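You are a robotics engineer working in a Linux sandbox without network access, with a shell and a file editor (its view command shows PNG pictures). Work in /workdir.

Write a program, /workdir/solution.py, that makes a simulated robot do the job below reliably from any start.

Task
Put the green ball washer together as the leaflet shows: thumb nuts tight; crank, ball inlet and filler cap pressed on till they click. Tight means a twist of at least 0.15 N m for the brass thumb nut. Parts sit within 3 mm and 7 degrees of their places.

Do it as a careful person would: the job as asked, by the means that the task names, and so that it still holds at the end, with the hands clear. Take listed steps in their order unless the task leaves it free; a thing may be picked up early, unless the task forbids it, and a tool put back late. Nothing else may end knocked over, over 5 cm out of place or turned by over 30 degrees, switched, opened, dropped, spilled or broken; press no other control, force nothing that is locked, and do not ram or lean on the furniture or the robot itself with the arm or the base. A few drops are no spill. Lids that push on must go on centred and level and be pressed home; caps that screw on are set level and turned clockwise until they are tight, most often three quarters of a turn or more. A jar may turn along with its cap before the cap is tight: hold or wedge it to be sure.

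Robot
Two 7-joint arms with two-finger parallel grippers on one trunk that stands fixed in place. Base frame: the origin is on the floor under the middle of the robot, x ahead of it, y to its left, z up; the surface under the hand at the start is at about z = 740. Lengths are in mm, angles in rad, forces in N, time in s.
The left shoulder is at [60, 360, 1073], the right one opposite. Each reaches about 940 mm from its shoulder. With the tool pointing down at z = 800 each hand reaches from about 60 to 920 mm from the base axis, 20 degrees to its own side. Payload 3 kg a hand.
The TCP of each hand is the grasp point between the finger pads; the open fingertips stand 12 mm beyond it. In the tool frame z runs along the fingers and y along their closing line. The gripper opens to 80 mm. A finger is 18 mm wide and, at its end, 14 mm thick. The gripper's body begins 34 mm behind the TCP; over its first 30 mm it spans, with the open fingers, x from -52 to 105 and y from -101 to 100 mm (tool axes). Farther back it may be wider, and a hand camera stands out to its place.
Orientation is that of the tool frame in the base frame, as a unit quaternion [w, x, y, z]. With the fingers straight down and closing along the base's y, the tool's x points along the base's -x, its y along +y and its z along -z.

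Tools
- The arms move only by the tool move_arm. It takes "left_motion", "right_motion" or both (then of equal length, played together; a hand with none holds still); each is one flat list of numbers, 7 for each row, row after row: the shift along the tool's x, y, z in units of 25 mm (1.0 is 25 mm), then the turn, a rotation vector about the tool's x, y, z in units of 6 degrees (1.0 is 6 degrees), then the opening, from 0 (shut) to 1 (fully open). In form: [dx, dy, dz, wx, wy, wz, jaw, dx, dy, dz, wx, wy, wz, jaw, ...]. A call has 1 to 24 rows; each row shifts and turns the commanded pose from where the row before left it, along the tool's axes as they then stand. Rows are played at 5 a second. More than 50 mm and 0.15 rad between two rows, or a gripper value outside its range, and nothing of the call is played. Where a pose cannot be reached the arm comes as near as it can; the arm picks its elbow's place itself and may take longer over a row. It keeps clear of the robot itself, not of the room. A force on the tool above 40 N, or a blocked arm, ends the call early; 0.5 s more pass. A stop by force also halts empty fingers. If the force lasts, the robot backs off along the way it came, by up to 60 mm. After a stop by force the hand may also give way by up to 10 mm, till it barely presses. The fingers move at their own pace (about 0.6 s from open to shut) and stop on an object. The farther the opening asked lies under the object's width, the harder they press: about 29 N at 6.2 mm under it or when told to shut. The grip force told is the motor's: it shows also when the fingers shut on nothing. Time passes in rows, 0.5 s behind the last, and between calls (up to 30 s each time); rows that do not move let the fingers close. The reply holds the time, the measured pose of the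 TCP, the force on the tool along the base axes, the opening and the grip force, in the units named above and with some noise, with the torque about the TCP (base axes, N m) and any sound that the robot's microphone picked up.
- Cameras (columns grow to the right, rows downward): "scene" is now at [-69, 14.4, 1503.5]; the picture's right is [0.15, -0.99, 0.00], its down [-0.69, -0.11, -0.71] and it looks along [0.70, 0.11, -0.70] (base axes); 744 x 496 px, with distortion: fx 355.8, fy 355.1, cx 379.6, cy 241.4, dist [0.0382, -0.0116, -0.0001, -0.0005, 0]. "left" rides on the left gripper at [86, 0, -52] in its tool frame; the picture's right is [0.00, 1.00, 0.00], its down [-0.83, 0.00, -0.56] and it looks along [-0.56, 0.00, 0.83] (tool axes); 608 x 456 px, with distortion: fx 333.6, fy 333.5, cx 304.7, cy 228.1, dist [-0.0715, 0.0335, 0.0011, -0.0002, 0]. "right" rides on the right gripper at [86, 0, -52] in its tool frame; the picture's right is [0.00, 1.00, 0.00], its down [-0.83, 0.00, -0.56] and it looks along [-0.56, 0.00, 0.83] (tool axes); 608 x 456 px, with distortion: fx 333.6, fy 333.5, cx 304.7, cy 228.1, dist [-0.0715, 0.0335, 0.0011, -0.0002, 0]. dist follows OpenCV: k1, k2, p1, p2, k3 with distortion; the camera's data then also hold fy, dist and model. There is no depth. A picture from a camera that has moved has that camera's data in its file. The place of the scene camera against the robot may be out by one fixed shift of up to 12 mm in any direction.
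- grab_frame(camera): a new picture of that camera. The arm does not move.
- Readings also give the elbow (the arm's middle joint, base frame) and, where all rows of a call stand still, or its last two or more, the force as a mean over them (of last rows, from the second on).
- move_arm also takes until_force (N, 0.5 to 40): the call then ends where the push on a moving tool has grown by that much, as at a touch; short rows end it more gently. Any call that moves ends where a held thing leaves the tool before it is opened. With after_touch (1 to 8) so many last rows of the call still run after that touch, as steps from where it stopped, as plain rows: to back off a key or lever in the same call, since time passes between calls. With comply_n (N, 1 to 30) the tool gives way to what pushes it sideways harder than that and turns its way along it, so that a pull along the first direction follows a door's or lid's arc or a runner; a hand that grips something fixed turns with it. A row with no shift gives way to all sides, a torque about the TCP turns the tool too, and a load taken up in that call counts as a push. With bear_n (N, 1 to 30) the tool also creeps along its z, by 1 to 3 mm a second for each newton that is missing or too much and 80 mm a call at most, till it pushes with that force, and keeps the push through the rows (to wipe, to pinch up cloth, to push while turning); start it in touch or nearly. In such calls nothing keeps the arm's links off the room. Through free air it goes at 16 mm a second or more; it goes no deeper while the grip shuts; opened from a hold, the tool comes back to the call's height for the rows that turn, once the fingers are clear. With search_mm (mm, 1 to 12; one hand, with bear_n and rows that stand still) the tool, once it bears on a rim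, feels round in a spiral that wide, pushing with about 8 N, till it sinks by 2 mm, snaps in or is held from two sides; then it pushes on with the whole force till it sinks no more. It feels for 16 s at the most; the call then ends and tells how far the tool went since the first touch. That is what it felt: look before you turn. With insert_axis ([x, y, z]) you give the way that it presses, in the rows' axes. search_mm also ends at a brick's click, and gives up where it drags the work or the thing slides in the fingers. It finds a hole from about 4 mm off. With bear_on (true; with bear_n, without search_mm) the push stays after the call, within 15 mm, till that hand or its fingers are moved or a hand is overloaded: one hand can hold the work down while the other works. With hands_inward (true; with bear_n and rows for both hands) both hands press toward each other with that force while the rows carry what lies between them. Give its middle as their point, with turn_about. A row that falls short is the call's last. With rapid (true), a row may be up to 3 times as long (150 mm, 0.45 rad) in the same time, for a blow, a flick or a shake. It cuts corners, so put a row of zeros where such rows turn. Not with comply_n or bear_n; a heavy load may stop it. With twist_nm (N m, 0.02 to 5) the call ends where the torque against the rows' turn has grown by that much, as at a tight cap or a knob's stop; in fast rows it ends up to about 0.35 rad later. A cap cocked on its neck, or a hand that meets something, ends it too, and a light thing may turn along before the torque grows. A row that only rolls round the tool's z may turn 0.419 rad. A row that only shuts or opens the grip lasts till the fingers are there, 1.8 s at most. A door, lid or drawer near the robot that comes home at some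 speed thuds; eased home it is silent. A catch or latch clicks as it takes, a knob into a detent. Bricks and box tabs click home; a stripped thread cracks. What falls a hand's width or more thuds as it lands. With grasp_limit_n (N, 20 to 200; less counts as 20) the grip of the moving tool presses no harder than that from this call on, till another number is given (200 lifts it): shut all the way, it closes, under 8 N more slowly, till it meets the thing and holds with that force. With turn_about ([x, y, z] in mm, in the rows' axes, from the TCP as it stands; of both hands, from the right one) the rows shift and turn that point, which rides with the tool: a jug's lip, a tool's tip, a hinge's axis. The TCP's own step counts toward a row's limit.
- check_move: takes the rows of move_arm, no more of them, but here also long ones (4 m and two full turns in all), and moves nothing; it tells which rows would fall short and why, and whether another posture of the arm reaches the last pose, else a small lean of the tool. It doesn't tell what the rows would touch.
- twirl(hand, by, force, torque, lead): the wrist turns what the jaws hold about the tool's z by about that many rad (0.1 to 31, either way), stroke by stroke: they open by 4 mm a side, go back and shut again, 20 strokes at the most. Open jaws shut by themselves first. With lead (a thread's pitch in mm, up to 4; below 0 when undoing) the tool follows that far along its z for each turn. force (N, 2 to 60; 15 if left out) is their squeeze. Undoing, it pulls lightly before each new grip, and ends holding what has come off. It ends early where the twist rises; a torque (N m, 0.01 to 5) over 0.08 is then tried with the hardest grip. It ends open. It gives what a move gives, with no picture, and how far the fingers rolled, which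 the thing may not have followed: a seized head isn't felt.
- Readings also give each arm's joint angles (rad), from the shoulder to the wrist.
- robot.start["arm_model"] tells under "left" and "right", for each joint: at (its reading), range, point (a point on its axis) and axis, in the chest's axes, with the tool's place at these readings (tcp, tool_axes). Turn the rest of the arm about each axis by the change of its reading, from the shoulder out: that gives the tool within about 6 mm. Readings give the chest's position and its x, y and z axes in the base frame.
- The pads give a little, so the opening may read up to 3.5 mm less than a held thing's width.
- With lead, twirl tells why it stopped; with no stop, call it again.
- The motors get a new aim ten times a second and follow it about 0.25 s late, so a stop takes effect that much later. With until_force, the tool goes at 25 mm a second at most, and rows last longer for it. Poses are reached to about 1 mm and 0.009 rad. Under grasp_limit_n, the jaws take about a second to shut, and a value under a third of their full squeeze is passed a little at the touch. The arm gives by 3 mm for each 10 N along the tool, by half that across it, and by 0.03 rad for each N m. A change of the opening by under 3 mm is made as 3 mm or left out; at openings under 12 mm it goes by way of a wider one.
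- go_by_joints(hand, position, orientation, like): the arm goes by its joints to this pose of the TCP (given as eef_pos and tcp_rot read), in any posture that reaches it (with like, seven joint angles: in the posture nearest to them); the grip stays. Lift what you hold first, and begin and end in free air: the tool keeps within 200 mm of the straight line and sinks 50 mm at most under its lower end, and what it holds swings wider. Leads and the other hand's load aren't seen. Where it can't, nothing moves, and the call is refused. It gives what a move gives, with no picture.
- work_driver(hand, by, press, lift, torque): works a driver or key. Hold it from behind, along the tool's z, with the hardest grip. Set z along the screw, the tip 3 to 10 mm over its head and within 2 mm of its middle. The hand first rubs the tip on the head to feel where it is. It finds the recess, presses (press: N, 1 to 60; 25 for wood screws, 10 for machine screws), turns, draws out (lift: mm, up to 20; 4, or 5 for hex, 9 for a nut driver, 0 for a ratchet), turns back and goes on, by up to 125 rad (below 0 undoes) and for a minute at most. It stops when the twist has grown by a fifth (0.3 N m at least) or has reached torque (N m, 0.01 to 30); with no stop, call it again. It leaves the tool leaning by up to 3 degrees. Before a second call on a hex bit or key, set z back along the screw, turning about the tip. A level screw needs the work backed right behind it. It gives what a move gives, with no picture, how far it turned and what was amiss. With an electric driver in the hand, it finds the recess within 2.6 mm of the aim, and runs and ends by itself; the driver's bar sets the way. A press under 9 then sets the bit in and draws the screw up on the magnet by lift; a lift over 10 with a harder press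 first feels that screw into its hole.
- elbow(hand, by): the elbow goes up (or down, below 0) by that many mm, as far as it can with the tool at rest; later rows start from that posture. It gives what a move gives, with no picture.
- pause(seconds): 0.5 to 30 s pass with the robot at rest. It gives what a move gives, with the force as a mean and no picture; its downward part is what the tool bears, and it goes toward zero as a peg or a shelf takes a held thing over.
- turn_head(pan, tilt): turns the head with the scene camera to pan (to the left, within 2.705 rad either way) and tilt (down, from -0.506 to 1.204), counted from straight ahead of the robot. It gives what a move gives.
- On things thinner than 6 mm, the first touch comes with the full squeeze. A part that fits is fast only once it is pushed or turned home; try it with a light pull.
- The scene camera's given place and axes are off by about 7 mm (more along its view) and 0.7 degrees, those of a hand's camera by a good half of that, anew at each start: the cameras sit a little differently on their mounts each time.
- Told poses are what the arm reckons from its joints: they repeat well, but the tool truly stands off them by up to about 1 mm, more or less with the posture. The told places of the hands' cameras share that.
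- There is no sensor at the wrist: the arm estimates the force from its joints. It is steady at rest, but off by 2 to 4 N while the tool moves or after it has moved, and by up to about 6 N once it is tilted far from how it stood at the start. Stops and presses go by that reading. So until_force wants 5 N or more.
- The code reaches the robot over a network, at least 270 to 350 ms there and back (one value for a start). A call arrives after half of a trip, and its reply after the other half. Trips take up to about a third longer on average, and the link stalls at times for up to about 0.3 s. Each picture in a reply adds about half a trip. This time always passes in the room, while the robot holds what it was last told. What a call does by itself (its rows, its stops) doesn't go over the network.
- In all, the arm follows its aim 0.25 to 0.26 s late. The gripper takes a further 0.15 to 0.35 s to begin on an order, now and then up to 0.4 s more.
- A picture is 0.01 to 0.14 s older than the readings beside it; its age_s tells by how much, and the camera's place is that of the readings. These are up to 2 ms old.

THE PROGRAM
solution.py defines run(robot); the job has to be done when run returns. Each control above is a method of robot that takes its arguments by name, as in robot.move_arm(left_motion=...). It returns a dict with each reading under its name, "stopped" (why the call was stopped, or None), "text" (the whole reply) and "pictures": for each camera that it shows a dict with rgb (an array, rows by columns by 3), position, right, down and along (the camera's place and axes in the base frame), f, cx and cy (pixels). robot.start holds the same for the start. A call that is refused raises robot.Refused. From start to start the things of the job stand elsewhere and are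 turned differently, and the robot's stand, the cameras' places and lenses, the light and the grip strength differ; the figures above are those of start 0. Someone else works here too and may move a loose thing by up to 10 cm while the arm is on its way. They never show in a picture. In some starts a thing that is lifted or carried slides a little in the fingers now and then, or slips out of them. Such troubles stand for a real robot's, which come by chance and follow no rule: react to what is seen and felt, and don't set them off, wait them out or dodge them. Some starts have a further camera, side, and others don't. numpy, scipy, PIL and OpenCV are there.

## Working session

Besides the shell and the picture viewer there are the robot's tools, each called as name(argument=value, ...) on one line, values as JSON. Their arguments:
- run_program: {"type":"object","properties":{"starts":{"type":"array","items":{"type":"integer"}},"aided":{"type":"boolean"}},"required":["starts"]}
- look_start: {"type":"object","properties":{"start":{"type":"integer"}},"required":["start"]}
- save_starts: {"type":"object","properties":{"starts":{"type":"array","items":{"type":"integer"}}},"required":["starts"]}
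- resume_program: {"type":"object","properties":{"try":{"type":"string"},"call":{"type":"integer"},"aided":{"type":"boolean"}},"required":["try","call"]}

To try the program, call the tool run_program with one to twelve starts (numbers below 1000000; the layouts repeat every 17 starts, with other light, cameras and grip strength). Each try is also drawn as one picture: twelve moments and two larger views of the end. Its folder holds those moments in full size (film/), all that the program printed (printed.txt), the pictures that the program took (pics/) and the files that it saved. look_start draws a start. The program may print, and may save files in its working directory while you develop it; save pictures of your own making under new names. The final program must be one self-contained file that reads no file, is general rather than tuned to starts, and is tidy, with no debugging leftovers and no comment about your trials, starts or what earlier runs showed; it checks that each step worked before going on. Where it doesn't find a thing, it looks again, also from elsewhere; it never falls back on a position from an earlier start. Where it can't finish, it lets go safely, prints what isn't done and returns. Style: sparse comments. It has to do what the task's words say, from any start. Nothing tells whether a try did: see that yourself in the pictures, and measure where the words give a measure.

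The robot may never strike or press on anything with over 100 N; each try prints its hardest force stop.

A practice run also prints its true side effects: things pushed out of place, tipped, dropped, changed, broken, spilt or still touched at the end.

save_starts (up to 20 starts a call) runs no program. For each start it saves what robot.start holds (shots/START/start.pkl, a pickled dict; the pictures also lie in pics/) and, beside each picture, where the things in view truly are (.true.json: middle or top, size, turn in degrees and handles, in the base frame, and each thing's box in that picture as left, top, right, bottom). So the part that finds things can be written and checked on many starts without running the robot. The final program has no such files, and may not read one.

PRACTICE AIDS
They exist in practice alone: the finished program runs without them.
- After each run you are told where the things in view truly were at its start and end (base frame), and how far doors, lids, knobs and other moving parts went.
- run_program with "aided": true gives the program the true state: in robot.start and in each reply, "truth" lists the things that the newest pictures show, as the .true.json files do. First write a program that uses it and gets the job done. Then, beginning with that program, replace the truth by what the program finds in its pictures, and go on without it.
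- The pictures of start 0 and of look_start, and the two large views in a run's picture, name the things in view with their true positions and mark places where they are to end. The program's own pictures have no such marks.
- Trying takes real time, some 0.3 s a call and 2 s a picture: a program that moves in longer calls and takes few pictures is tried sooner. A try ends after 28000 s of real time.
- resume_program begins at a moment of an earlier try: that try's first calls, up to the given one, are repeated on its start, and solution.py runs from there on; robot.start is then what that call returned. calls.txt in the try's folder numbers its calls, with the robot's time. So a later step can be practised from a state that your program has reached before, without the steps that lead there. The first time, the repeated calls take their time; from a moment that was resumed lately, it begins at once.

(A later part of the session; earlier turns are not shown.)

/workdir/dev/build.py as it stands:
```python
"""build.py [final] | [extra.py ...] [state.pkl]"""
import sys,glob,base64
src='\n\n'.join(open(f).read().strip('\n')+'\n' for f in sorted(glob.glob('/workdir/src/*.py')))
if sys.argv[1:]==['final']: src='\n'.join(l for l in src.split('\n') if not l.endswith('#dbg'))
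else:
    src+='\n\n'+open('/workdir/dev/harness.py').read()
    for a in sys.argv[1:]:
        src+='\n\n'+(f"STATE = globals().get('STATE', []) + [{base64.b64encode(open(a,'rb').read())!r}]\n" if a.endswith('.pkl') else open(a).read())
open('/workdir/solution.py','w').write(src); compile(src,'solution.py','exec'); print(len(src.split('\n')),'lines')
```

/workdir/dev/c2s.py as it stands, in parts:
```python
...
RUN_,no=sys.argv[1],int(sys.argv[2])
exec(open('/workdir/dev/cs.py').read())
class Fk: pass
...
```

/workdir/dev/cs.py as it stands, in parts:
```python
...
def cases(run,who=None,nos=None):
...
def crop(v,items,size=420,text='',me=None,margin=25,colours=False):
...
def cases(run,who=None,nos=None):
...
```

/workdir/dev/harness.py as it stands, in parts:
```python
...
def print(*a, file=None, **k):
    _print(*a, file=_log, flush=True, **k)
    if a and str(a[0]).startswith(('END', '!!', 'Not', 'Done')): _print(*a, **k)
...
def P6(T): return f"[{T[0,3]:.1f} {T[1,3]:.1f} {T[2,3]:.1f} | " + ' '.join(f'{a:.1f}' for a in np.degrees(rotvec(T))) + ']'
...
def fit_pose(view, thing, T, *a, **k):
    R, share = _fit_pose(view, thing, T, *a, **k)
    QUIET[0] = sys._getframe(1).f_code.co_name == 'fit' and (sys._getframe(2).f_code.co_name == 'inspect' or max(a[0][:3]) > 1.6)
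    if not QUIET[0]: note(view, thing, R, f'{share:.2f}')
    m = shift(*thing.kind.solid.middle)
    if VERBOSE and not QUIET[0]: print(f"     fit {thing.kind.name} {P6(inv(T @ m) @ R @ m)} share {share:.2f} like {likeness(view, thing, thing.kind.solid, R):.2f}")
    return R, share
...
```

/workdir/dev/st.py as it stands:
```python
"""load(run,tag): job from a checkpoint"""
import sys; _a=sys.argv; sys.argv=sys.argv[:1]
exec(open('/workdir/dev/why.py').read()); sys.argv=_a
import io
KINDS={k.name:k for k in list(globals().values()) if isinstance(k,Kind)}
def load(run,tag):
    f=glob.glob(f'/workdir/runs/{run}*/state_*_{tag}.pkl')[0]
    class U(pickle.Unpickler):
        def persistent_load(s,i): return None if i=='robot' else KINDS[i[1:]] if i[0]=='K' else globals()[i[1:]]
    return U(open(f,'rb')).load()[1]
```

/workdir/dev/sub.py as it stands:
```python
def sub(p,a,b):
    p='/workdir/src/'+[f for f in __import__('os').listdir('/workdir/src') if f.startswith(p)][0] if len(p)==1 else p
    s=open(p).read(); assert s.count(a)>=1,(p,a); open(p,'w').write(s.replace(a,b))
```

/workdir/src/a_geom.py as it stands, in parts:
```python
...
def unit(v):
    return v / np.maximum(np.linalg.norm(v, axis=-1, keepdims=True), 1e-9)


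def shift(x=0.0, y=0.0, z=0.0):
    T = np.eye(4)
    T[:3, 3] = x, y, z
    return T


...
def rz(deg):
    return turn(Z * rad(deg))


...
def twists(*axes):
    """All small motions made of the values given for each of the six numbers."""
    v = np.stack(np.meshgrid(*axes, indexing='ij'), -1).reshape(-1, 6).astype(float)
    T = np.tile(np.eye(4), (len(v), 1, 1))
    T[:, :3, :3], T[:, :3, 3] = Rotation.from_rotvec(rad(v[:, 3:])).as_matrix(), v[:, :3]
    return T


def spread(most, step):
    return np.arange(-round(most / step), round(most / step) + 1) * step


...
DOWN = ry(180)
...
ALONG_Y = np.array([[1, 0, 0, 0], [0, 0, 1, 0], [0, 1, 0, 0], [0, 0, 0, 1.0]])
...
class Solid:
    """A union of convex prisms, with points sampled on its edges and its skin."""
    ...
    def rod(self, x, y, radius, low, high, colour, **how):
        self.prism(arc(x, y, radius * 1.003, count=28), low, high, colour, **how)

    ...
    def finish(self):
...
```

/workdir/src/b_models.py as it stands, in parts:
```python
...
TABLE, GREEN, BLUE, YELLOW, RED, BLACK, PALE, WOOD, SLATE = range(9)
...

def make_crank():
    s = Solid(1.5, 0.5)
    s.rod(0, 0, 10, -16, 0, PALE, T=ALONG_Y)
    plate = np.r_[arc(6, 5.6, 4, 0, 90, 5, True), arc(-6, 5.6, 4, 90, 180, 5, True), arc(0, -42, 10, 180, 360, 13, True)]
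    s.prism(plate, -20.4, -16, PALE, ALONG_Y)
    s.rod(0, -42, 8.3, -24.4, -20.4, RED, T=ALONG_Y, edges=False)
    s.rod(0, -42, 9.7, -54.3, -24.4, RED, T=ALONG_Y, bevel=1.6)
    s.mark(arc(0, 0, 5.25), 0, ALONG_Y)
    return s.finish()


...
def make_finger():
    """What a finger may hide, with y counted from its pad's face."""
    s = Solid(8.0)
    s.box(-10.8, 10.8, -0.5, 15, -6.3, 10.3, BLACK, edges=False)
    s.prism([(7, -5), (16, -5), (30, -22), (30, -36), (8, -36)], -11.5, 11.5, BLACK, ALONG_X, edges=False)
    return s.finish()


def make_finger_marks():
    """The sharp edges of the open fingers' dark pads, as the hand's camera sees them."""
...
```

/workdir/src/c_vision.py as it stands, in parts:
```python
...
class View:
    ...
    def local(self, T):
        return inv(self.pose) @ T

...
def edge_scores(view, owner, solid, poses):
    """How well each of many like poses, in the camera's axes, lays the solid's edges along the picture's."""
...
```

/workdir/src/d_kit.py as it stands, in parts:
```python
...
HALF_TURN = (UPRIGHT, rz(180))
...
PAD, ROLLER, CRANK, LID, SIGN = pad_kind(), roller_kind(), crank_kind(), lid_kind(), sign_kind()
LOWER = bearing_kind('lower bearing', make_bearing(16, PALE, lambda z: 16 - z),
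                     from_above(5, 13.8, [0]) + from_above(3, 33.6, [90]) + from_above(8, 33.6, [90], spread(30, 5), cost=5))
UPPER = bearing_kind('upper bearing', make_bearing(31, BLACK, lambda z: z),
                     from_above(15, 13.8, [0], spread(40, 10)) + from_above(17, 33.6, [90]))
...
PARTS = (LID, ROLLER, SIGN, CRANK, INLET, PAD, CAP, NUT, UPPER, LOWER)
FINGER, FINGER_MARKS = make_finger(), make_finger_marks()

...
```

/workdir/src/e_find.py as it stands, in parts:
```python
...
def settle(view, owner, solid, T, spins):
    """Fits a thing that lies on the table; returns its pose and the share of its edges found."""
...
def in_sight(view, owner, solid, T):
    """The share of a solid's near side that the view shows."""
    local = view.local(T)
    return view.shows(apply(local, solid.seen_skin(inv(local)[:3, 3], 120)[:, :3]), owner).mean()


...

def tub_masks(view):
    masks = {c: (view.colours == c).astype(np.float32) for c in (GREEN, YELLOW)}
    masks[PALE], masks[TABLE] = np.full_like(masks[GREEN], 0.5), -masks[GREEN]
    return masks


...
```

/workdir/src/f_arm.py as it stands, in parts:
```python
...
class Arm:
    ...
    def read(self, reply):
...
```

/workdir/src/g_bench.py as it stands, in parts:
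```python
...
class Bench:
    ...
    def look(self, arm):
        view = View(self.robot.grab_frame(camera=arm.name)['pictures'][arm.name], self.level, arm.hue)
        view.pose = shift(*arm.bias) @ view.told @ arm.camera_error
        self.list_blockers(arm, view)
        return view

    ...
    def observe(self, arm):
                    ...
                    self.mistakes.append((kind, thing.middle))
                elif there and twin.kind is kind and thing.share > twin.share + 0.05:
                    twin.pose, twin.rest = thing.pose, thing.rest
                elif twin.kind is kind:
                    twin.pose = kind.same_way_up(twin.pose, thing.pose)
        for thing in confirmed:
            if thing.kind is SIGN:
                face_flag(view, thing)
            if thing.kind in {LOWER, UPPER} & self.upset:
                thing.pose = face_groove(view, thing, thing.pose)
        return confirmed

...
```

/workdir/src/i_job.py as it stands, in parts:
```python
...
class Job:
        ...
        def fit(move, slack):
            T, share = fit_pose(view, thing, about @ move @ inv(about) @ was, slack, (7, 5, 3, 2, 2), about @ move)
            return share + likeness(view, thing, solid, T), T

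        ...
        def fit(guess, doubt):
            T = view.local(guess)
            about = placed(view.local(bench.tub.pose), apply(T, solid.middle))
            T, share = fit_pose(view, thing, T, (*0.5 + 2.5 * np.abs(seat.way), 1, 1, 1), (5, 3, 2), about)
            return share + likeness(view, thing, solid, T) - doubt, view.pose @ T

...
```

```bash
cd /workdir; cp -r src src_bak11; sed -n 95,238p src/a_geom.py; cat dev/sub.py
```

```text
def between(A, B, part):
    return placed(A @ turn(rotvec(inv(A) @ B) * part), A[:3, 3] + (B[:3, 3] - A[:3, 3]) * part)


def heading(T):
    return np.degrees(np.arctan2(T[1, 0] - T[0, 1], T[0, 0] + T[1, 1]))


DOWN = ry(180)
ALONG_X = np.array([[0, 0, 1, 0], [1, 0, 0, 0], [0, 1, 0, 0], [0, 0, 0, 1.0]])
ALONG_Y = np.array([[1, 0, 0, 0], [0, 0, 1, 0], [0, 1, 0, 0], [0, 0, 0, 1.0]])


# ---------------------------------------------------------------- solids

def arc(x, y, radius, start=0.0, stop=360.0, count=24, closed=False):
    a = rad(np.linspace(start, stop, count, endpoint=closed))
    return np.c_[x + radius * np.cos(a), y + radius * np.sin(a)]


class Solid:
    """A union of convex prisms, with points sampled on its edges and its skin."""

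    def __init__(self, step=2.0, bevel=0.3):
        self.step, self.bevel = step, bevel
        self.hulls, self.bounds, self.colours, self.prints, self.lines, self.patches = ([] for _ in range(6))

    def add_edge(self, T, a, b, n1, n2, radius, kind=0):
        count = max(1, round(np.linalg.norm(b - a) / self.step))
        points = apply(T, a + np.outer((np.arange(count) + 0.5) / count, b - a))
        rest = np.r_[(np.array([unit(b - a), n1, n2]) @ T[:3, :3].T).ravel(), radius, kind]
        self.lines.append(np.c_[points, np.tile(rest, (count, 1))])

    def prism(self, outline, low, high, colour, T=np.eye(4), bevel=None, edges=True):
        bevel = self.bevel if bevel is None else bevel
        a = np.c_[np.array(outline, float), np.zeros(len(outline))]
        if np.cross(a, np.roll(a, -1, 0))[:, 2].sum() < 0:
            a = a[::-1]
        b = np.roll(a, -1, 0)
        out = unit(np.cross(b - a, Z))
        normals = np.r_[out, [Z, -Z]] @ T[:3, :3].T
        offsets = np.r_[(out * a).sum(1), high, -low] + normals @ T[:3, 3]
        self.hulls.append((normals, offsets))
        self.bounds.append(apply(T, np.r_[a + low * Z, a + high * Z]))
        self.colours.append(colour)
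        levels = np.linspace(low, high, max(2, round((high - low) / self.step)) * 2 + 1)[1::2]
        for i in range(len(a)):
            count = max(1, round(np.linalg.norm(b[i] - a[i]) / self.step))
            row = a[i] + np.outer((np.arange(count) + 0.5) / count, b[i] - a[i])
            self.add_skin(T, (row[:, None] + levels[:, None] * Z).reshape(-1, 3), out[i], colour)
            if edges:
                self.add_edge(T, a[i] + high * Z, b[i] + high * Z, out[i], Z, bevel)
                self.add_edge(T, a[i] + low * Z, b[i] + low * Z, out[i], -Z, bevel)
                smooth = out[i] @ out[i - 1] > 0.9
                self.add_edge(T, a[i] + low * Z, a[i] + high * Z, out[i - 1], out[i], bevel, kind=smooth)
        axes = [np.linspace(p, q, max(1, round((q - p) / self.step)) * 2 + 1)[1::2]
                for p, q in zip(a.min(0), a.max(0))]
        grid = np.stack(np.meshgrid(*axes), -1).reshape(-1, 3)
        grid = grid[(grid @ out.T < (out * a).sum(1)).all(1)]
        self.add_skin(T, grid + high * Z, Z, colour)
        self.add_skin(T, grid + low * Z, -Z, colour)

    def add_skin(self, T, points, normal, colour):
        self.patches.append(np.c_[apply(T, points), np.tile(np.r_[T[:3, :3] @ normal, colour], (len(points), 1))])

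    def box(self, x0, x1, y0, y1, z0, z1, colour, **how):
        self.prism([(x0, y0), (x1, y0), (x1, y1), (x0, y1)], z0, z1, colour, **how)

    def rod(self, x, y, radius, low, high, colour, **how):
        self.prism(arc(x, y, radius * 1.003, count=28), low, high, colour, **how)

    def tube(self, inner, outer, low, high, colour):
        a, b = arc(0, 0, inner * 1.002, count=32), arc(0, 0, outer * 1.002, count=32)
        for i in range(32):
            self.prism([a[i], b[i], b[i - 1], a[i - 1]], low, high, colour, edges=False)
            for ring, sign in ((a, -1), (b, 1)):
                p, q, r = np.c_[ring[[i - 2, i - 1, i]], np.zeros(3)]
                before, out = sign * unit(p + q), sign * unit(q + r)
                self.add_edge(np.eye(4), q + high * Z, r + high * Z, out, Z, self.bevel)
                self.add_edge(np.eye(4), q + low * Z, r + low * Z, out, -Z, self.bevel)
                if sign > 0:
                    self.add_edge(np.eye(4), q + low * Z, q + high * Z, before, out, self.bevel, kind=1)

    def mark(self, outline, level, T=np.eye(4), side=1, colour=None):
        """An outline on a flat face: the rim of a hole or the border of a print."""
        a = np.c_[np.array(outline, float), np.full(len(outline), level)]
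        for p, q in zip(a, np.roll(a, -1, 0)):
            self.add_edge(T, p, q, side * Z, side * Z, 0.0, kind=2)
        if colour:
            self.prints.append((apply(T, a), side * T[:3, 2], colour))

    def depth(self, points):
        """About how far points lie outside the solid; negative inside."""
        return np.maximum.reduceat(points @ self.normals.T - self.offsets, self.first, axis=1).min(1)

    def finish(self):
        self.normals = np.concatenate([h[0] for h in self.hulls]).astype(np.float32)
        self.offsets = np.concatenate([h[1] for h in self.hulls]).astype(np.float32)
        self.first = np.cumsum([0] + [len(h[1]) for h in self.hulls[:-1]])
        self.corners = np.concatenate(self.bounds)
        self.cuts = np.cumsum([len(b) for b in self.bounds])[:-1]
        self.middle = (self.corners.min(0) + self.corners.max(0)) / 2
        self.radius = np.linalg.norm(self.corners - self.middle, axis=1).max()
        e = np.concatenate(self.lines or [np.zeros((0, 14))])
        p, n1, n2 = e[:, :3], e[:, 6:9], e[:, 9:12]
        free = self.depth(p + 0.02 * (n1 + n2)) > 0
        for a, b in ((n1, n2), (n2, n1)):
            free &= self.depth(p + 0.02 * a - 0.1 * unit(b - a * (a * b).sum(1, keepdims=True))) > 0
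        self.edges = e[free | (e[:, 13] == 2)]
        skin = np.concatenate(self.patches)
        self.skin = skin[self.depth(skin[:, :3] + 0.1 * skin[:, 3:6]) > 0]
        cloud = np.r_[self.edges[:, :3], self.skin[:, :3]]
        self.cloud = cloud[np.unique(np.floor(cloud / 3.5), axis=0, return_index=True)[1]].astype(np.float32)
        return self

    def hides(self, eye, points):
        """Which points the solid covers as seen from the eye."""
        near = (self.normals @ eye - self.offsets).astype(np.float32)
        rate = (points - eye).astype(np.float32) @ self.normals.T
        rate[np.abs(rate) < 1e-6] = 1e-6
        at = -near / rate
        enter = np.maximum.reduceat(np.where(rate < 0, at, 0), self.first, axis=1)
        leave = np.minimum.reduceat(np.where(rate > 0, at, 1), self.first, axis=1)
        return (enter < leave).any(1)

    def seen_edges(self, eye):
        """Visible edge points, their directions, and how rounded they look (0 for outlines and marks)."""
        e = self.edges
        f1, f2 = (((eye - e[:, :3]) * e[:, k:k + 3]).sum(1) > 0 for k in (6, 9))
        rim = f1 != f2
        keep = rim | (f1 & (e[:, 13] != 1))
        e, rim = e[keep], rim[keep]
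        p, along, n1, n2, radius = e[:, :3], e[:, 3:6], e[:, 6:9], e[:, 9:12], e[:, 12:13]
        side = unit(np.cross(along, eye - p))
        out = np.where(rim[:, None], side * np.sign((side * (n1 + n2)).sum(1, keepdims=True)), unit(n1 + n2))
        free = ~self.hides(eye, p + 0.1 * out + 0.3 * unit(eye - p))
        p = p + radius * (out - (n1 + n2) / (1 + (n1 * n2).sum(1, keepdims=True)))
        return p[free], along[free], np.where(rim, 0, radius[:, 0])[free]

    def seen_skin(self, eye, most=400):
        s = self.skin[(unit(eye - self.skin[:, :3]) * self.skin[:, 3:6]).sum(1) > 0.15]
        s = s[np.linspace(0, len(s) - 1, min(most, len(s))).astype(int)]
        return s[~self.hides(eye, s[:, :3] + 0.2 * s[:, 3:6])]

def sub(p,a,b):
    p='/workdir/src/'+[f for f in __import__('os').listdir('/workdir/src') if f.startswith(p)][0] if len(p)==1 else p
    s=open(p).read(); assert s.count(a)>=1,(p,a); open(p,'w').write(s.replace(a,b))
```

```bash
cd /workdir; export OMP_NUM_THREADS=1 OPENBLAS_NUM_THREADS=1; cat > /tmp/v1.py <<'E'
exec(open('/workdir/dev/cs.py').read())
s = Solid(1.0, 0.3)
s.rod(0, 0, 4.95, -80.7, -64, PALE, T=ALONG_Y)
s.rod(0, 0, 7.95, -67.95, -63.85, PALE, T=ALONG_Y)
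TAIL=s.finish()
def marg(view,thing,pose):
    ends=[pose,pose@rz(180)]
    vis=min(in_sight(view,thing,TAIL,T) for T in ends)
    if vis<0.5: return None
    sc=[edge_scores(view,thing,TAIL,view.local(T@twists(spread(4,.5),spread(3,.5),0,0,0,0))).max() for T in ends]
    return vis,sc
out=[]
for run in sys.argv[1:]:
  for st,no,who,job,arm,seat in cases(run,['observe','fetch']):
    b=job.bench
    ts=[t for t in b.things if t.kind is ROLLER and t.state in('loose','held')]
    if not ts: continue
    t=ts[0]
    if not hasattr(b,'blind'): b.blind=[]
    v=b.look(arm)
    if t.state=='held':
        if arm.held is not t: continue
        pose=arm.pose@arm.grip; sh=0
    else:
        if np.linalg.norm(t.middle-v.pose[:3,3])>330 or in_sight(v,t,ROLLER.solid,t.pose)<0.7: continue
        pose,sh=settle(v,t,ROLLER.solid,t.pose,True)
    m=marg(v,t,pose)
    if m: out.append((m[1][0]-m[1][1],st,no,t.state,round(m[0],2),np.round(m[1],2),round(sh,2),round(np.linalg.norm(t.middle-v.pose[:3,3]))))
out.sort(key=lambda o:o[0])
print(len(out),np.percentile([o[0] for o in out],[5,25,50,75]))
for o in out[:16]: print(round(o[0],2),*o[1:])
E
(time python3 /tmp/v1.py 039 > /tmp/o1.txt) 2>/tmp/e1 & python3 /tmp/v1.py 038 034 > /tmp/o2.txt; wait; cat /tmp/o1.txt /tmp/o2.txt /tmp/e1
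```

```text
57 [-0.02  0.27  0.39  0.45]
-0.34 159 162 loose 1.0 [0.06 0.4 ] 0.59 168
-0.04 159 168 held 1.0 [0.01 0.05] 0 192
-0.02 159 166 held 1.0 [0.02 0.04] 0 118
-0.02 167 135 held 1.0 [0.09 0.1 ] 0 113
0.02 162 150 loose 1.0 [0.11 0.09] 0.25 149
0.17 165 18 loose 1.0 [0.21 0.03] 0.73 278
0.18 165 180 held 1.0 [0.24 0.06] 0 134
0.18 163 175 loose 1.0 [0.45 0.28] 0.34 136
0.2 170 18 loose 1.0 [0.26 0.06] 0.76 269
0.21 164 18 loose 1.0 [0.27 0.06] 0.8 272
0.23 166 18 loose 1.0 [0.29 0.07] 0.73 277
0.24 163 18 loose 1.0 [0.29 0.05] 0.74 277
0.26 167 137 held 1.0 [0.39 0.13] 0 135
0.27 160 153 held 1.0 [0.38 0.11] 0 136
0.27 162 106 loose 1.0 [0.39 0.11] 0.69 240
0.28 163 155 loose 1.0 [0.33 0.05] 0.77 147
113 [0.2  0.29 0.39 0.45]
-0.24 211 326 held 0.63 [0.03 0.28] 0 208
0.02 212 210 loose 1.0 [0.09 0.07] 0.48 142
0.14 204 18 loose 1.0 [0.21 0.07] 0.71 270
0.16 211 190 loose 1.0 [0.25 0.09] 0.75 319
0.17 138 33 loose 1.0 [0.24 0.07] 0.72 267
0.2 211 18 loose 1.0 [0.37 0.18] 0.78 265
0.2 211 279 loose 1.0 [0.24 0.04] 0.78 318
0.2 210 206 held 1.0 [0.45 0.25] 0 163
0.2 211 53 loose 1.0 [0.29 0.08] 0.76 318
0.21 211 308 held 0.91 [0.36 0.16] 0 109
0.21 130 19 loose 1.0 [0.28 0.07] 0.79 274
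0.22 213 139 loose 1.0 [0.26 0.04] 0.86 325
0.22 211 184 loose 1.0 [0.35 0.13] 0.77 266
0.23 212 113 loose 1.0 [0.32 0.09] 0.86 294
0.23 154 19 loose 1.0 [0.3  0.07] 0.86 289
0.23 214 456 loose 1.0 [0.26 0.03] 0.74 205

real	0m15.776s
user	0m14.277s
sys	0m0.797s
```

```bash
cd /workdir; export OMP_NUM_THREADS=1 OPENBLAS_NUM_THREADS=1; cat > /tmp/v1.py <<'E'
exec(open('/workdir/dev/cs.py').read())
ims=[]
for run,nos in (('039_start162',[150]),('038_start212',[210]),('039_start167',[131,132,133,135]),('038_start211',[326]),('039_start159',[158])):
  for st,no,who,job,arm,seat in cases(run,None,nos):
    b=job.bench; v=b.look(arm)
    t=[t for t in b.things if t.kind is ROLLER][0]
    T=t.pose if t.state!='held' else arm.pose@arm.grip
    if t.state!='held':
        T,share=settle(v,t,ROLLER.solid,T,True)
    T2,sh2=fit_pose(v,t,v.local(T),(4,4,4,1,1,1),(7,5,3,2,2))
    print(st,no,who,np.round(T[:3,3],1),np.round((v.pose@T2)[:3,3],1),round(sh2,2),'level',round(b.level,1),P6(arm.pose@DOWN))
    ims.append(crop(v,[(ROLLER.solid,v.local(T))],size=620,margin=10,text=f'{st} {no} {who}',me=t)[:400])
while len(ims)<6: ims.append(0*ims[0])
cv2.imwrite('/workdir/v/a.png',np.vstack([np.hstack(ims[k:k+2]) for k in (0,2,4)]))
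E
python3 /tmp/v1.py; grep -h "PLAN roller" runs/03[3-9]*/log.txt | cut -c1-110 | awk '{print $7,$11,$12,$13,$14,$15,$16,$17}' | head -70 | column -c 200
```

```text
162 150 observe [729.9 -17.2 766.1] [729.8 -17.  765.6] 0.24 level 740.2 [727 -23 841|-0 -0 -135]
212 210 observe [ 800.8 -123.   767.3] [ 799.  -124.   769.1] 0.54 level 741.4 [792 -126 843|2 -20 15]
167 131 observe [785.5 -95.  773.3] [789.  -96.8 771.6] 0.81 level 740.2 [777 -95 841|-1 -40 -4]
167 135 fetch [785.5 -95.  773.3] [787.2 -95.6 772.2] 0.48 level 740.2 [774 -94 787|-2 -40 -4]
211 326 observe [711.9 -16.4 861.3] [711.8 -15.8 862.3] 0.24 level 739.7 [710 -26 870|4 -7 67]
159 158 observe [ 858.1 -127.4  772.8] [ 860.3 -129.9  770.7] 0.84 level 740.8 [853 -125 842|-7 -30 -24]bash: column: command not found
```

View /workdir/v/a.png

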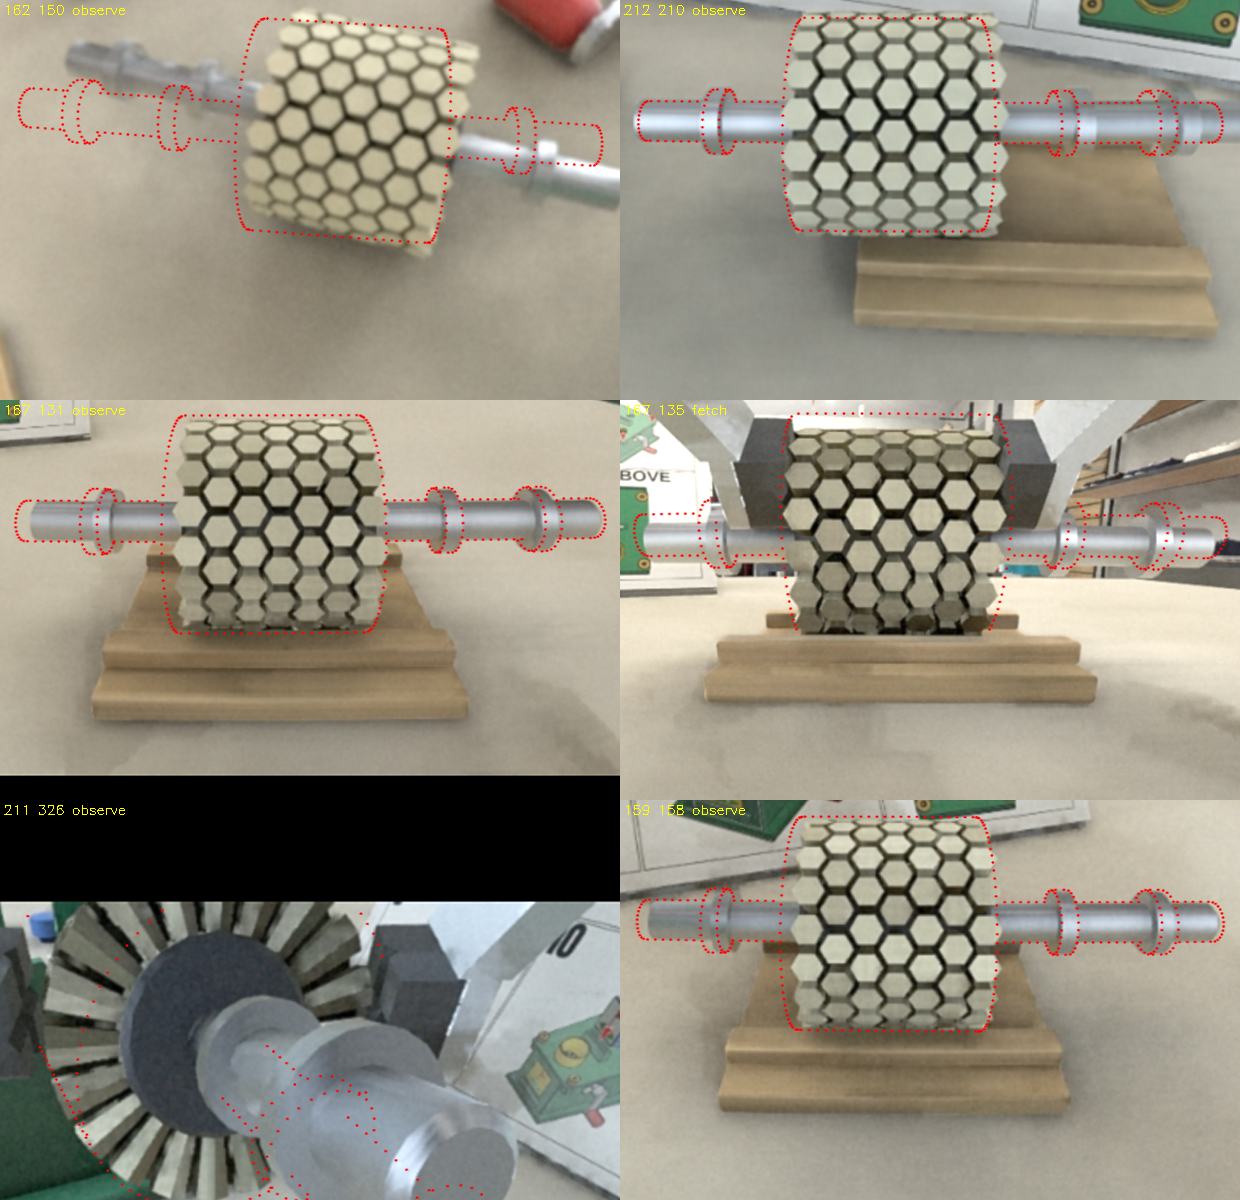

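```bash
cd /workdir; export OMP_NUM_THREADS=1 OPENBLAS_NUM_THREADS=1; cat > /tmp/p1.py <<'E'
exec(open('/workdir/dev/sub.py').read())
sub('b','''def make_crank():''','''def make_axle_end():
    """The long end of the roller's axle, which takes the crank."""
    s = Solid(1.0, 0.3)
    s.rod(0, 0, 4.95, -80.7, -64, PALE, T=ALONG_Y)
    s.rod(0, 0, 7.95, -67.95, -63.85, PALE, T=ALONG_Y)
    return s.finish()


def make_crank():''')
sub('d','FINGER, FINGER_MARKS = make_finger(), make_finger_marks()','FINGER, FINGER_MARKS, AXLE_END = make_finger(), make_finger_marks(), make_axle_end()')
sub('e','''def tub_masks(view):''','''def axle_end_score(view, thing, T):
    """How much better the long end of the axle shows where a pose in the camera's axes has it than on the other side."""
    ends, moves = (T, T @ rz(180)), twists(spread(4, 0.5), spread(3, 0.5), 0, 0, 0, 0)
    if min(in_sight(view, thing, AXLE_END, view.pose @ end) for end in ends) < 0.8:
        return 0.0
    there, opposite = (edge_scores(view, thing, AXLE_END, end @ moves).max() for end in ends)
    return there - opposite


def face_axle(view, thing):
    """Fits the roller's height too, which varies with how it rests, and turns its pose round if need be."""
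    about = view.local(shift(*thing.pose[:3, 3]))
    fits = [fit_pose(view, thing, view.local(thing.pose @ T), (3, 3, 3, 0.01, 0.01, 1), (7, 5, 3, 2, 2), about) for T in HALF_TURN]
    T, share = max(fits, key=lambda fit: fit[1] + axle_end_score(view, thing, fit[0]) + 0.1 * (fit is fits[0]))
    print('     axle', [(round(f[1], 2), round(axle_end_score(view, thing, f[0]), 2)) for f in fits], np.round((view.pose @ T - thing.pose)[:3, 3], 1))  #dbg
    if share > 0.5:
        thing.pose = view.pose @ T


def tub_masks(view):''')
sub('g','''            if thing.kind in {LOWER, UPPER} & self.upset:''','''            if thing.kind is ROLLER and np.linalg.norm(thing.middle - eye) < 220:
                face_axle(view, thing)
            if thing.kind in {LOWER, UPPER} & self.upset:''')
E
python3 /tmp/p1.py; python3 dev/build.py; cat > /tmp/v1.py <<'E'
exec(open('/workdir/dev/cs.py').read())
import contextlib
for run in sys.argv[1:]:
  for st,no,who,job,arm,seat in cases(run,['observe']):
    b=job.bench
    ts=[t for t in b.things if t.kind is ROLLER and t.state=='loose']
    if not ts: continue
    t=ts[0]
    if np.linalg.norm(t.middle-(arm.pose@arm.mount)[:3,3])>220: continue
    v=b.look(arm)
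    if in_sight(v,t,ROLLER.solid,t.pose)<0.7: continue
    t.pose,sh=settle(v,t,ROLLER.solid,t.pose,True)
    print(st,no,round(sh,2),round(np.degrees(np.arccos(-unit(t.middle-v.pose[:3,3])[2]))),end=' '); face_axle(v,t)
E
python3 /tmp/v1.py 039 033 > /tmp/o1.txt 2>&1 & python3 /tmp/v1.py 038 034 > /tmp/o2.txt 2>&1; wait; cat /tmp/o1.txt /tmp/o2.txt | sed 's/np.float64//g; s/np.float32//g; s/  */ /g; s/[()]//g' | cut -c1-100
```

```text
2518 lines
159 158 0.5 57 axle [0.8, 0.42, 0.54, -0.41] [ 2.3 -2.3 -2.1]
159 162 0.59 13 axle [0.6, -0.34, 0.77, 0.35] [-0.1 0.2 -0.8]
160 147 0.79 64 axle [0.8, 0.53, 0.61, -0.53] [ 0.3 0. -0.2]
161 83 0.62 60 axle [0.75, 0.0, 0.59, 0.0] [ 1.3 -0.1 -0.9]
161 123 0.69 37 axle [0.83, 0.46, 0.63, -0.45] [ 0.6 -0.2 -0.8]
162 132 0.63 56 axle [0.76, 0.33, 0.61, -0.32] [ 1. -0.8 -0.8]
162 136 0.68 6 axle [0.68, 0.0, 0.53, 0.0] [ 0. -0. -0.4]
162 150 0.25 32 axle [0.24, 0.02, 0.25, -0.02] [ 0.1 0.4 -0.1]
162 152 0.66 19 axle [0.68, 0.39, 0.52, -0.38] [-0.1 -0.2 -0.6]
163 155 0.77 42 axle [0.77, 0.29, 0.59, -0.28] [ 0.1 -0.2 -0.3]
163 175 0.34 42 axle [0.5, 0.18, 0.42, -0.18] [ 0.6 1.4 -3.3]
164 85 0.78 57 axle [0.84, 0.42, 0.62, -0.42] [ 1. -0. -0.7]
164 137 0.77 36 axle [0.81, 0.44, 0.62, -0.45] [ 0.3 -0.1 -0.5]
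165 174 0.6 66 axle [0.77, 0.34, 0.62, -0.33] [ 1. -1.4 -0.8]
166 265 0.69 42 axle [0.76, 0.39, 0.59, -0.39] [ 0.4 0.2 -0.6]
167 72 0.65 58 axle [0.86, 0.46, 0.62, -0.46] [ 3.2 -1.7 -2.2]
167 131 0.41 65 axle [0.81, 0.52, 0.61, -0.53] [ 3.5 -1.8 -1.8]
168 120 0.72 46 axle [0.81, 0.5, 0.63, -0.5] [ 0.6 -0.1 -0.6]
169 72 0.79 54 axle [0.75, 0.0, 0.63, 0.0] [ 1. -0.3 -0.9]
169 111 0.79 35 axle [0.8, 0.5, 0.61, -0.49] [ 0.2 -0.1 -0.4]
170 132 0.73 36 axle [0.75, 0.34, 0.57, -0.34] [ 0.3 0. -0.6]
114 175 0.63 43 axle [0.75, 0.32, 0.56, -0.32] [ 0.4 -0.5 -0.7]
128 99 0.7 36 axle [0.72, 0.0, 0.63, 0.0] [ 0.2 -0.3 -0.6]
128 129 0.67 8 axle [0.7, 0.0, 0.57, 0.0] [-0. -0.2 -0.7]
128 143 0.78 33 axle [0.77, 0.27, 0.62, -0.27] [ 0.2 -0.1 -0.3]
132 53 0.72 28 axle [0.73, 0.32, 0.58, -0.32] [ 0.1 -0. -0.1]
132 59 0.71 29 axle [0.72, 0.0, 0.62, 0.0] [ 0.1 0.1 -0.2]
132 178 0.71 42 axle [0.71, 0.26, 0.57, -0.26] [ 0.1 0. -0.2]
137 131 0.78 43 axle [0.8, 0.48, 0.59, -0.48] [ 0.4 -0.1 -0.5]
137 150 0.71 38 axle [0.74, 0.35, 0.66, -0.34] [-0.1 -0.3 0.9]
137 163 0.74 35 axle [0.77, 0.39, 0.59, -0.39] [ 0.2 -0.3 -0.6]
141 128 0.65 49 axle [0.81, 0.42, 0.63, -0.43] [ 0.5 -0.8 -0.8]
142 139 0.66 58 axle [0.8, 0.45, 0.63, -0.45] [ 0.9 -1.1 -0.8]
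143 141 0.73 36 axle [0.79, 0.52, 0.6, -0.52] [ 0.4 -0.2 -0.8]
144 118 0.77 36 axle [0.8, 0.5, 0.6, -0.5] [ 0.4 -0.1 -0.6]
146 130 0.71 43 axle [0.81, 0.35, 0.61, -0.35] [ 0.2 -0.4 -0.5]
147 152 0.72 43 axle [0.77, 0.49, 0.59, -0.49] [ 0.5 -0.4 -0.6]
150 50 0.76 30 axle [0.79, 0.0, 0.62, 0.0] [ 0.5 -0.3 -1. ]
150 89 0.77 58 axle [0.79, 0.43, 0.59, -0.43] [ 0.7 -0.3 -0.5]
150 145 0.56 64 axle [0.8, 0.5, 0.58, -0.5] [ 1.5 -1. -0.9]
152 81 0.73 56 axle [0.86, 0.0, 0.75, 0.0] [ 1. -0.2 -0.9]
152 119 0.72 37 axle [0.74, 0.41, 0.58, -0.41] [ 0.2 -0.1 -0.4]
204 219 0.7 37 axle [0.73, 0.32, 0.53, -0.32] [ 0.3 0. -0.4]
206 187 0.79 36 axle [0.8, 0.44, 0.63, -0.44] [ 0.2 -0.1 -0.4]
206 199 0.8 36 axle [0.77, 0.41, 0.61, -0.41] [-0.2 0.1 0.4]
210 184 0.66 57 axle [0.78, 0.37, 0.6, -0.37] [ 0.7 -0.7 -0.6]
210 199 0.57 43 axle [0.67, 0.0, 0.52, 0.0] [ 0.3 0.5 -1. ]
210 212 0.69 34 axle [0.77, 0.42, 0.58, -0.42] [ 0.5 0.2 -0.8]
211 49 0.66 34 axle [0.69, 0.0, 0.61, 0.0] [ 0.6 -0.3 -1. ]
211 55 0.69 27 axle [0.75, 0.35, 0.59, -0.36] [ 0.2 -0.1 -0.6]
211 186 0.65 34 axle [0.7, 0.0, 0.61, 0.0] [ 0.6 -0.2 -1.1]
211 192 0.72 27 axle [0.77, 0.37, 0.62, -0.36] [ 0.2 -0. -0.5]
211 275 0.67 34 axle [0.72, 0.0, 0.6, 0.0] [ 0.7 -0.1 -1.3]
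211 304 0.52 63 axle [0.77, 0.48, 0.56, -0.47] [ 2.2 -1.4 -1.2]
211 319 0.76 41 axle [0.76, 0.0, 0.73, 0.0] [-0.1 -0.1 0.3]
211 334 0.45 32 axle [0.77, 0.31, 0.61, -0.3] [ 0.9 -0. -0.5]
212 196 0.67 35 axle [0.8, 0.37, 0.59, -0.37] [ 0.5 -0.1 -0.9]
212 210 0.48 48 axle [0.53, 0.09, 0.52, -0.26] [-1.9 -1. 2. ]
214 450 0.75 37 axle [0.74, 0.5, 0.6, -0.49] [ 0.5 -0.2 -1. ]
214 456 0.74 24 axle [0.75, 0.21, 0.58, -0.22] [ 0.2 0.1 -0.4]
214 490 0.75 37 axle [0.75, 0.49, 0.6, -0.43] [ 0.5 -0.2 -1. ]
214 496 0.74 25 axle [0.75, 0.26, 0.58, -0.26] [ 0.2 0.1 -0.6]
215 222 0.65 42 axle [0.81, 0.41, 0.61, -0.4] [ 0.5 -0.4 -0.7]
215 236 0.72 34 axle [0.74, 0.46, 0.56, -0.46] [ 0.2 0.3 -0.5]
130 136 0.76 42 axle [0.76, 0.42, 0.6, -0.42] [ 0.2 -0.1 -0.3]
131 169 0.67 48 axle [0.82, 0.5, 0.66, -0.5] [ 0.7 -1. -0.9]
133 72 0.8 57 axle [0.87, 0.5, 0.65, -0.48] [ 0.8 -0.3 -0.6]
133 133 0.58 62 axle [0.75, 0.56, 0.57, -0.56] [ 1. -0.7 -0.6]
138 163 0.78 36 axle [0.79, 0.37, 0.59, -0.37] [ 0.2 -0.1 -0.3]
140 136 0.64 50 axle [0.8, 0.49, 0.6, -0.49] [ 0.8 0.1 -0.7]
145 129 0.71 6 axle [0.71, 0.0, 0.57, 0.0] [-0. 0. -0.1]
145 143 0.77 35 axle [0.78, 0.46, 0.6, -0.46] [ 0.3 -0.1 -0.7]
151 140 0.74 42 axle [0.81, 0.45, 0.61, -0.45] [ 0.5 0.2 -0.7]
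153 154 0.77 35 axle [0.78, 0.43, 0.58, -0.43] [ 0.2 0. -0.3]
156 126 0.78 36 axle [0.8, 0.46, 0.63, -0.46] [ 0.3 -0. -0.5]
158 128 0.63 51 axle [0.8, 0.32, 0.59, -0.32] [ 0.7 -0.6 -0.8]
```

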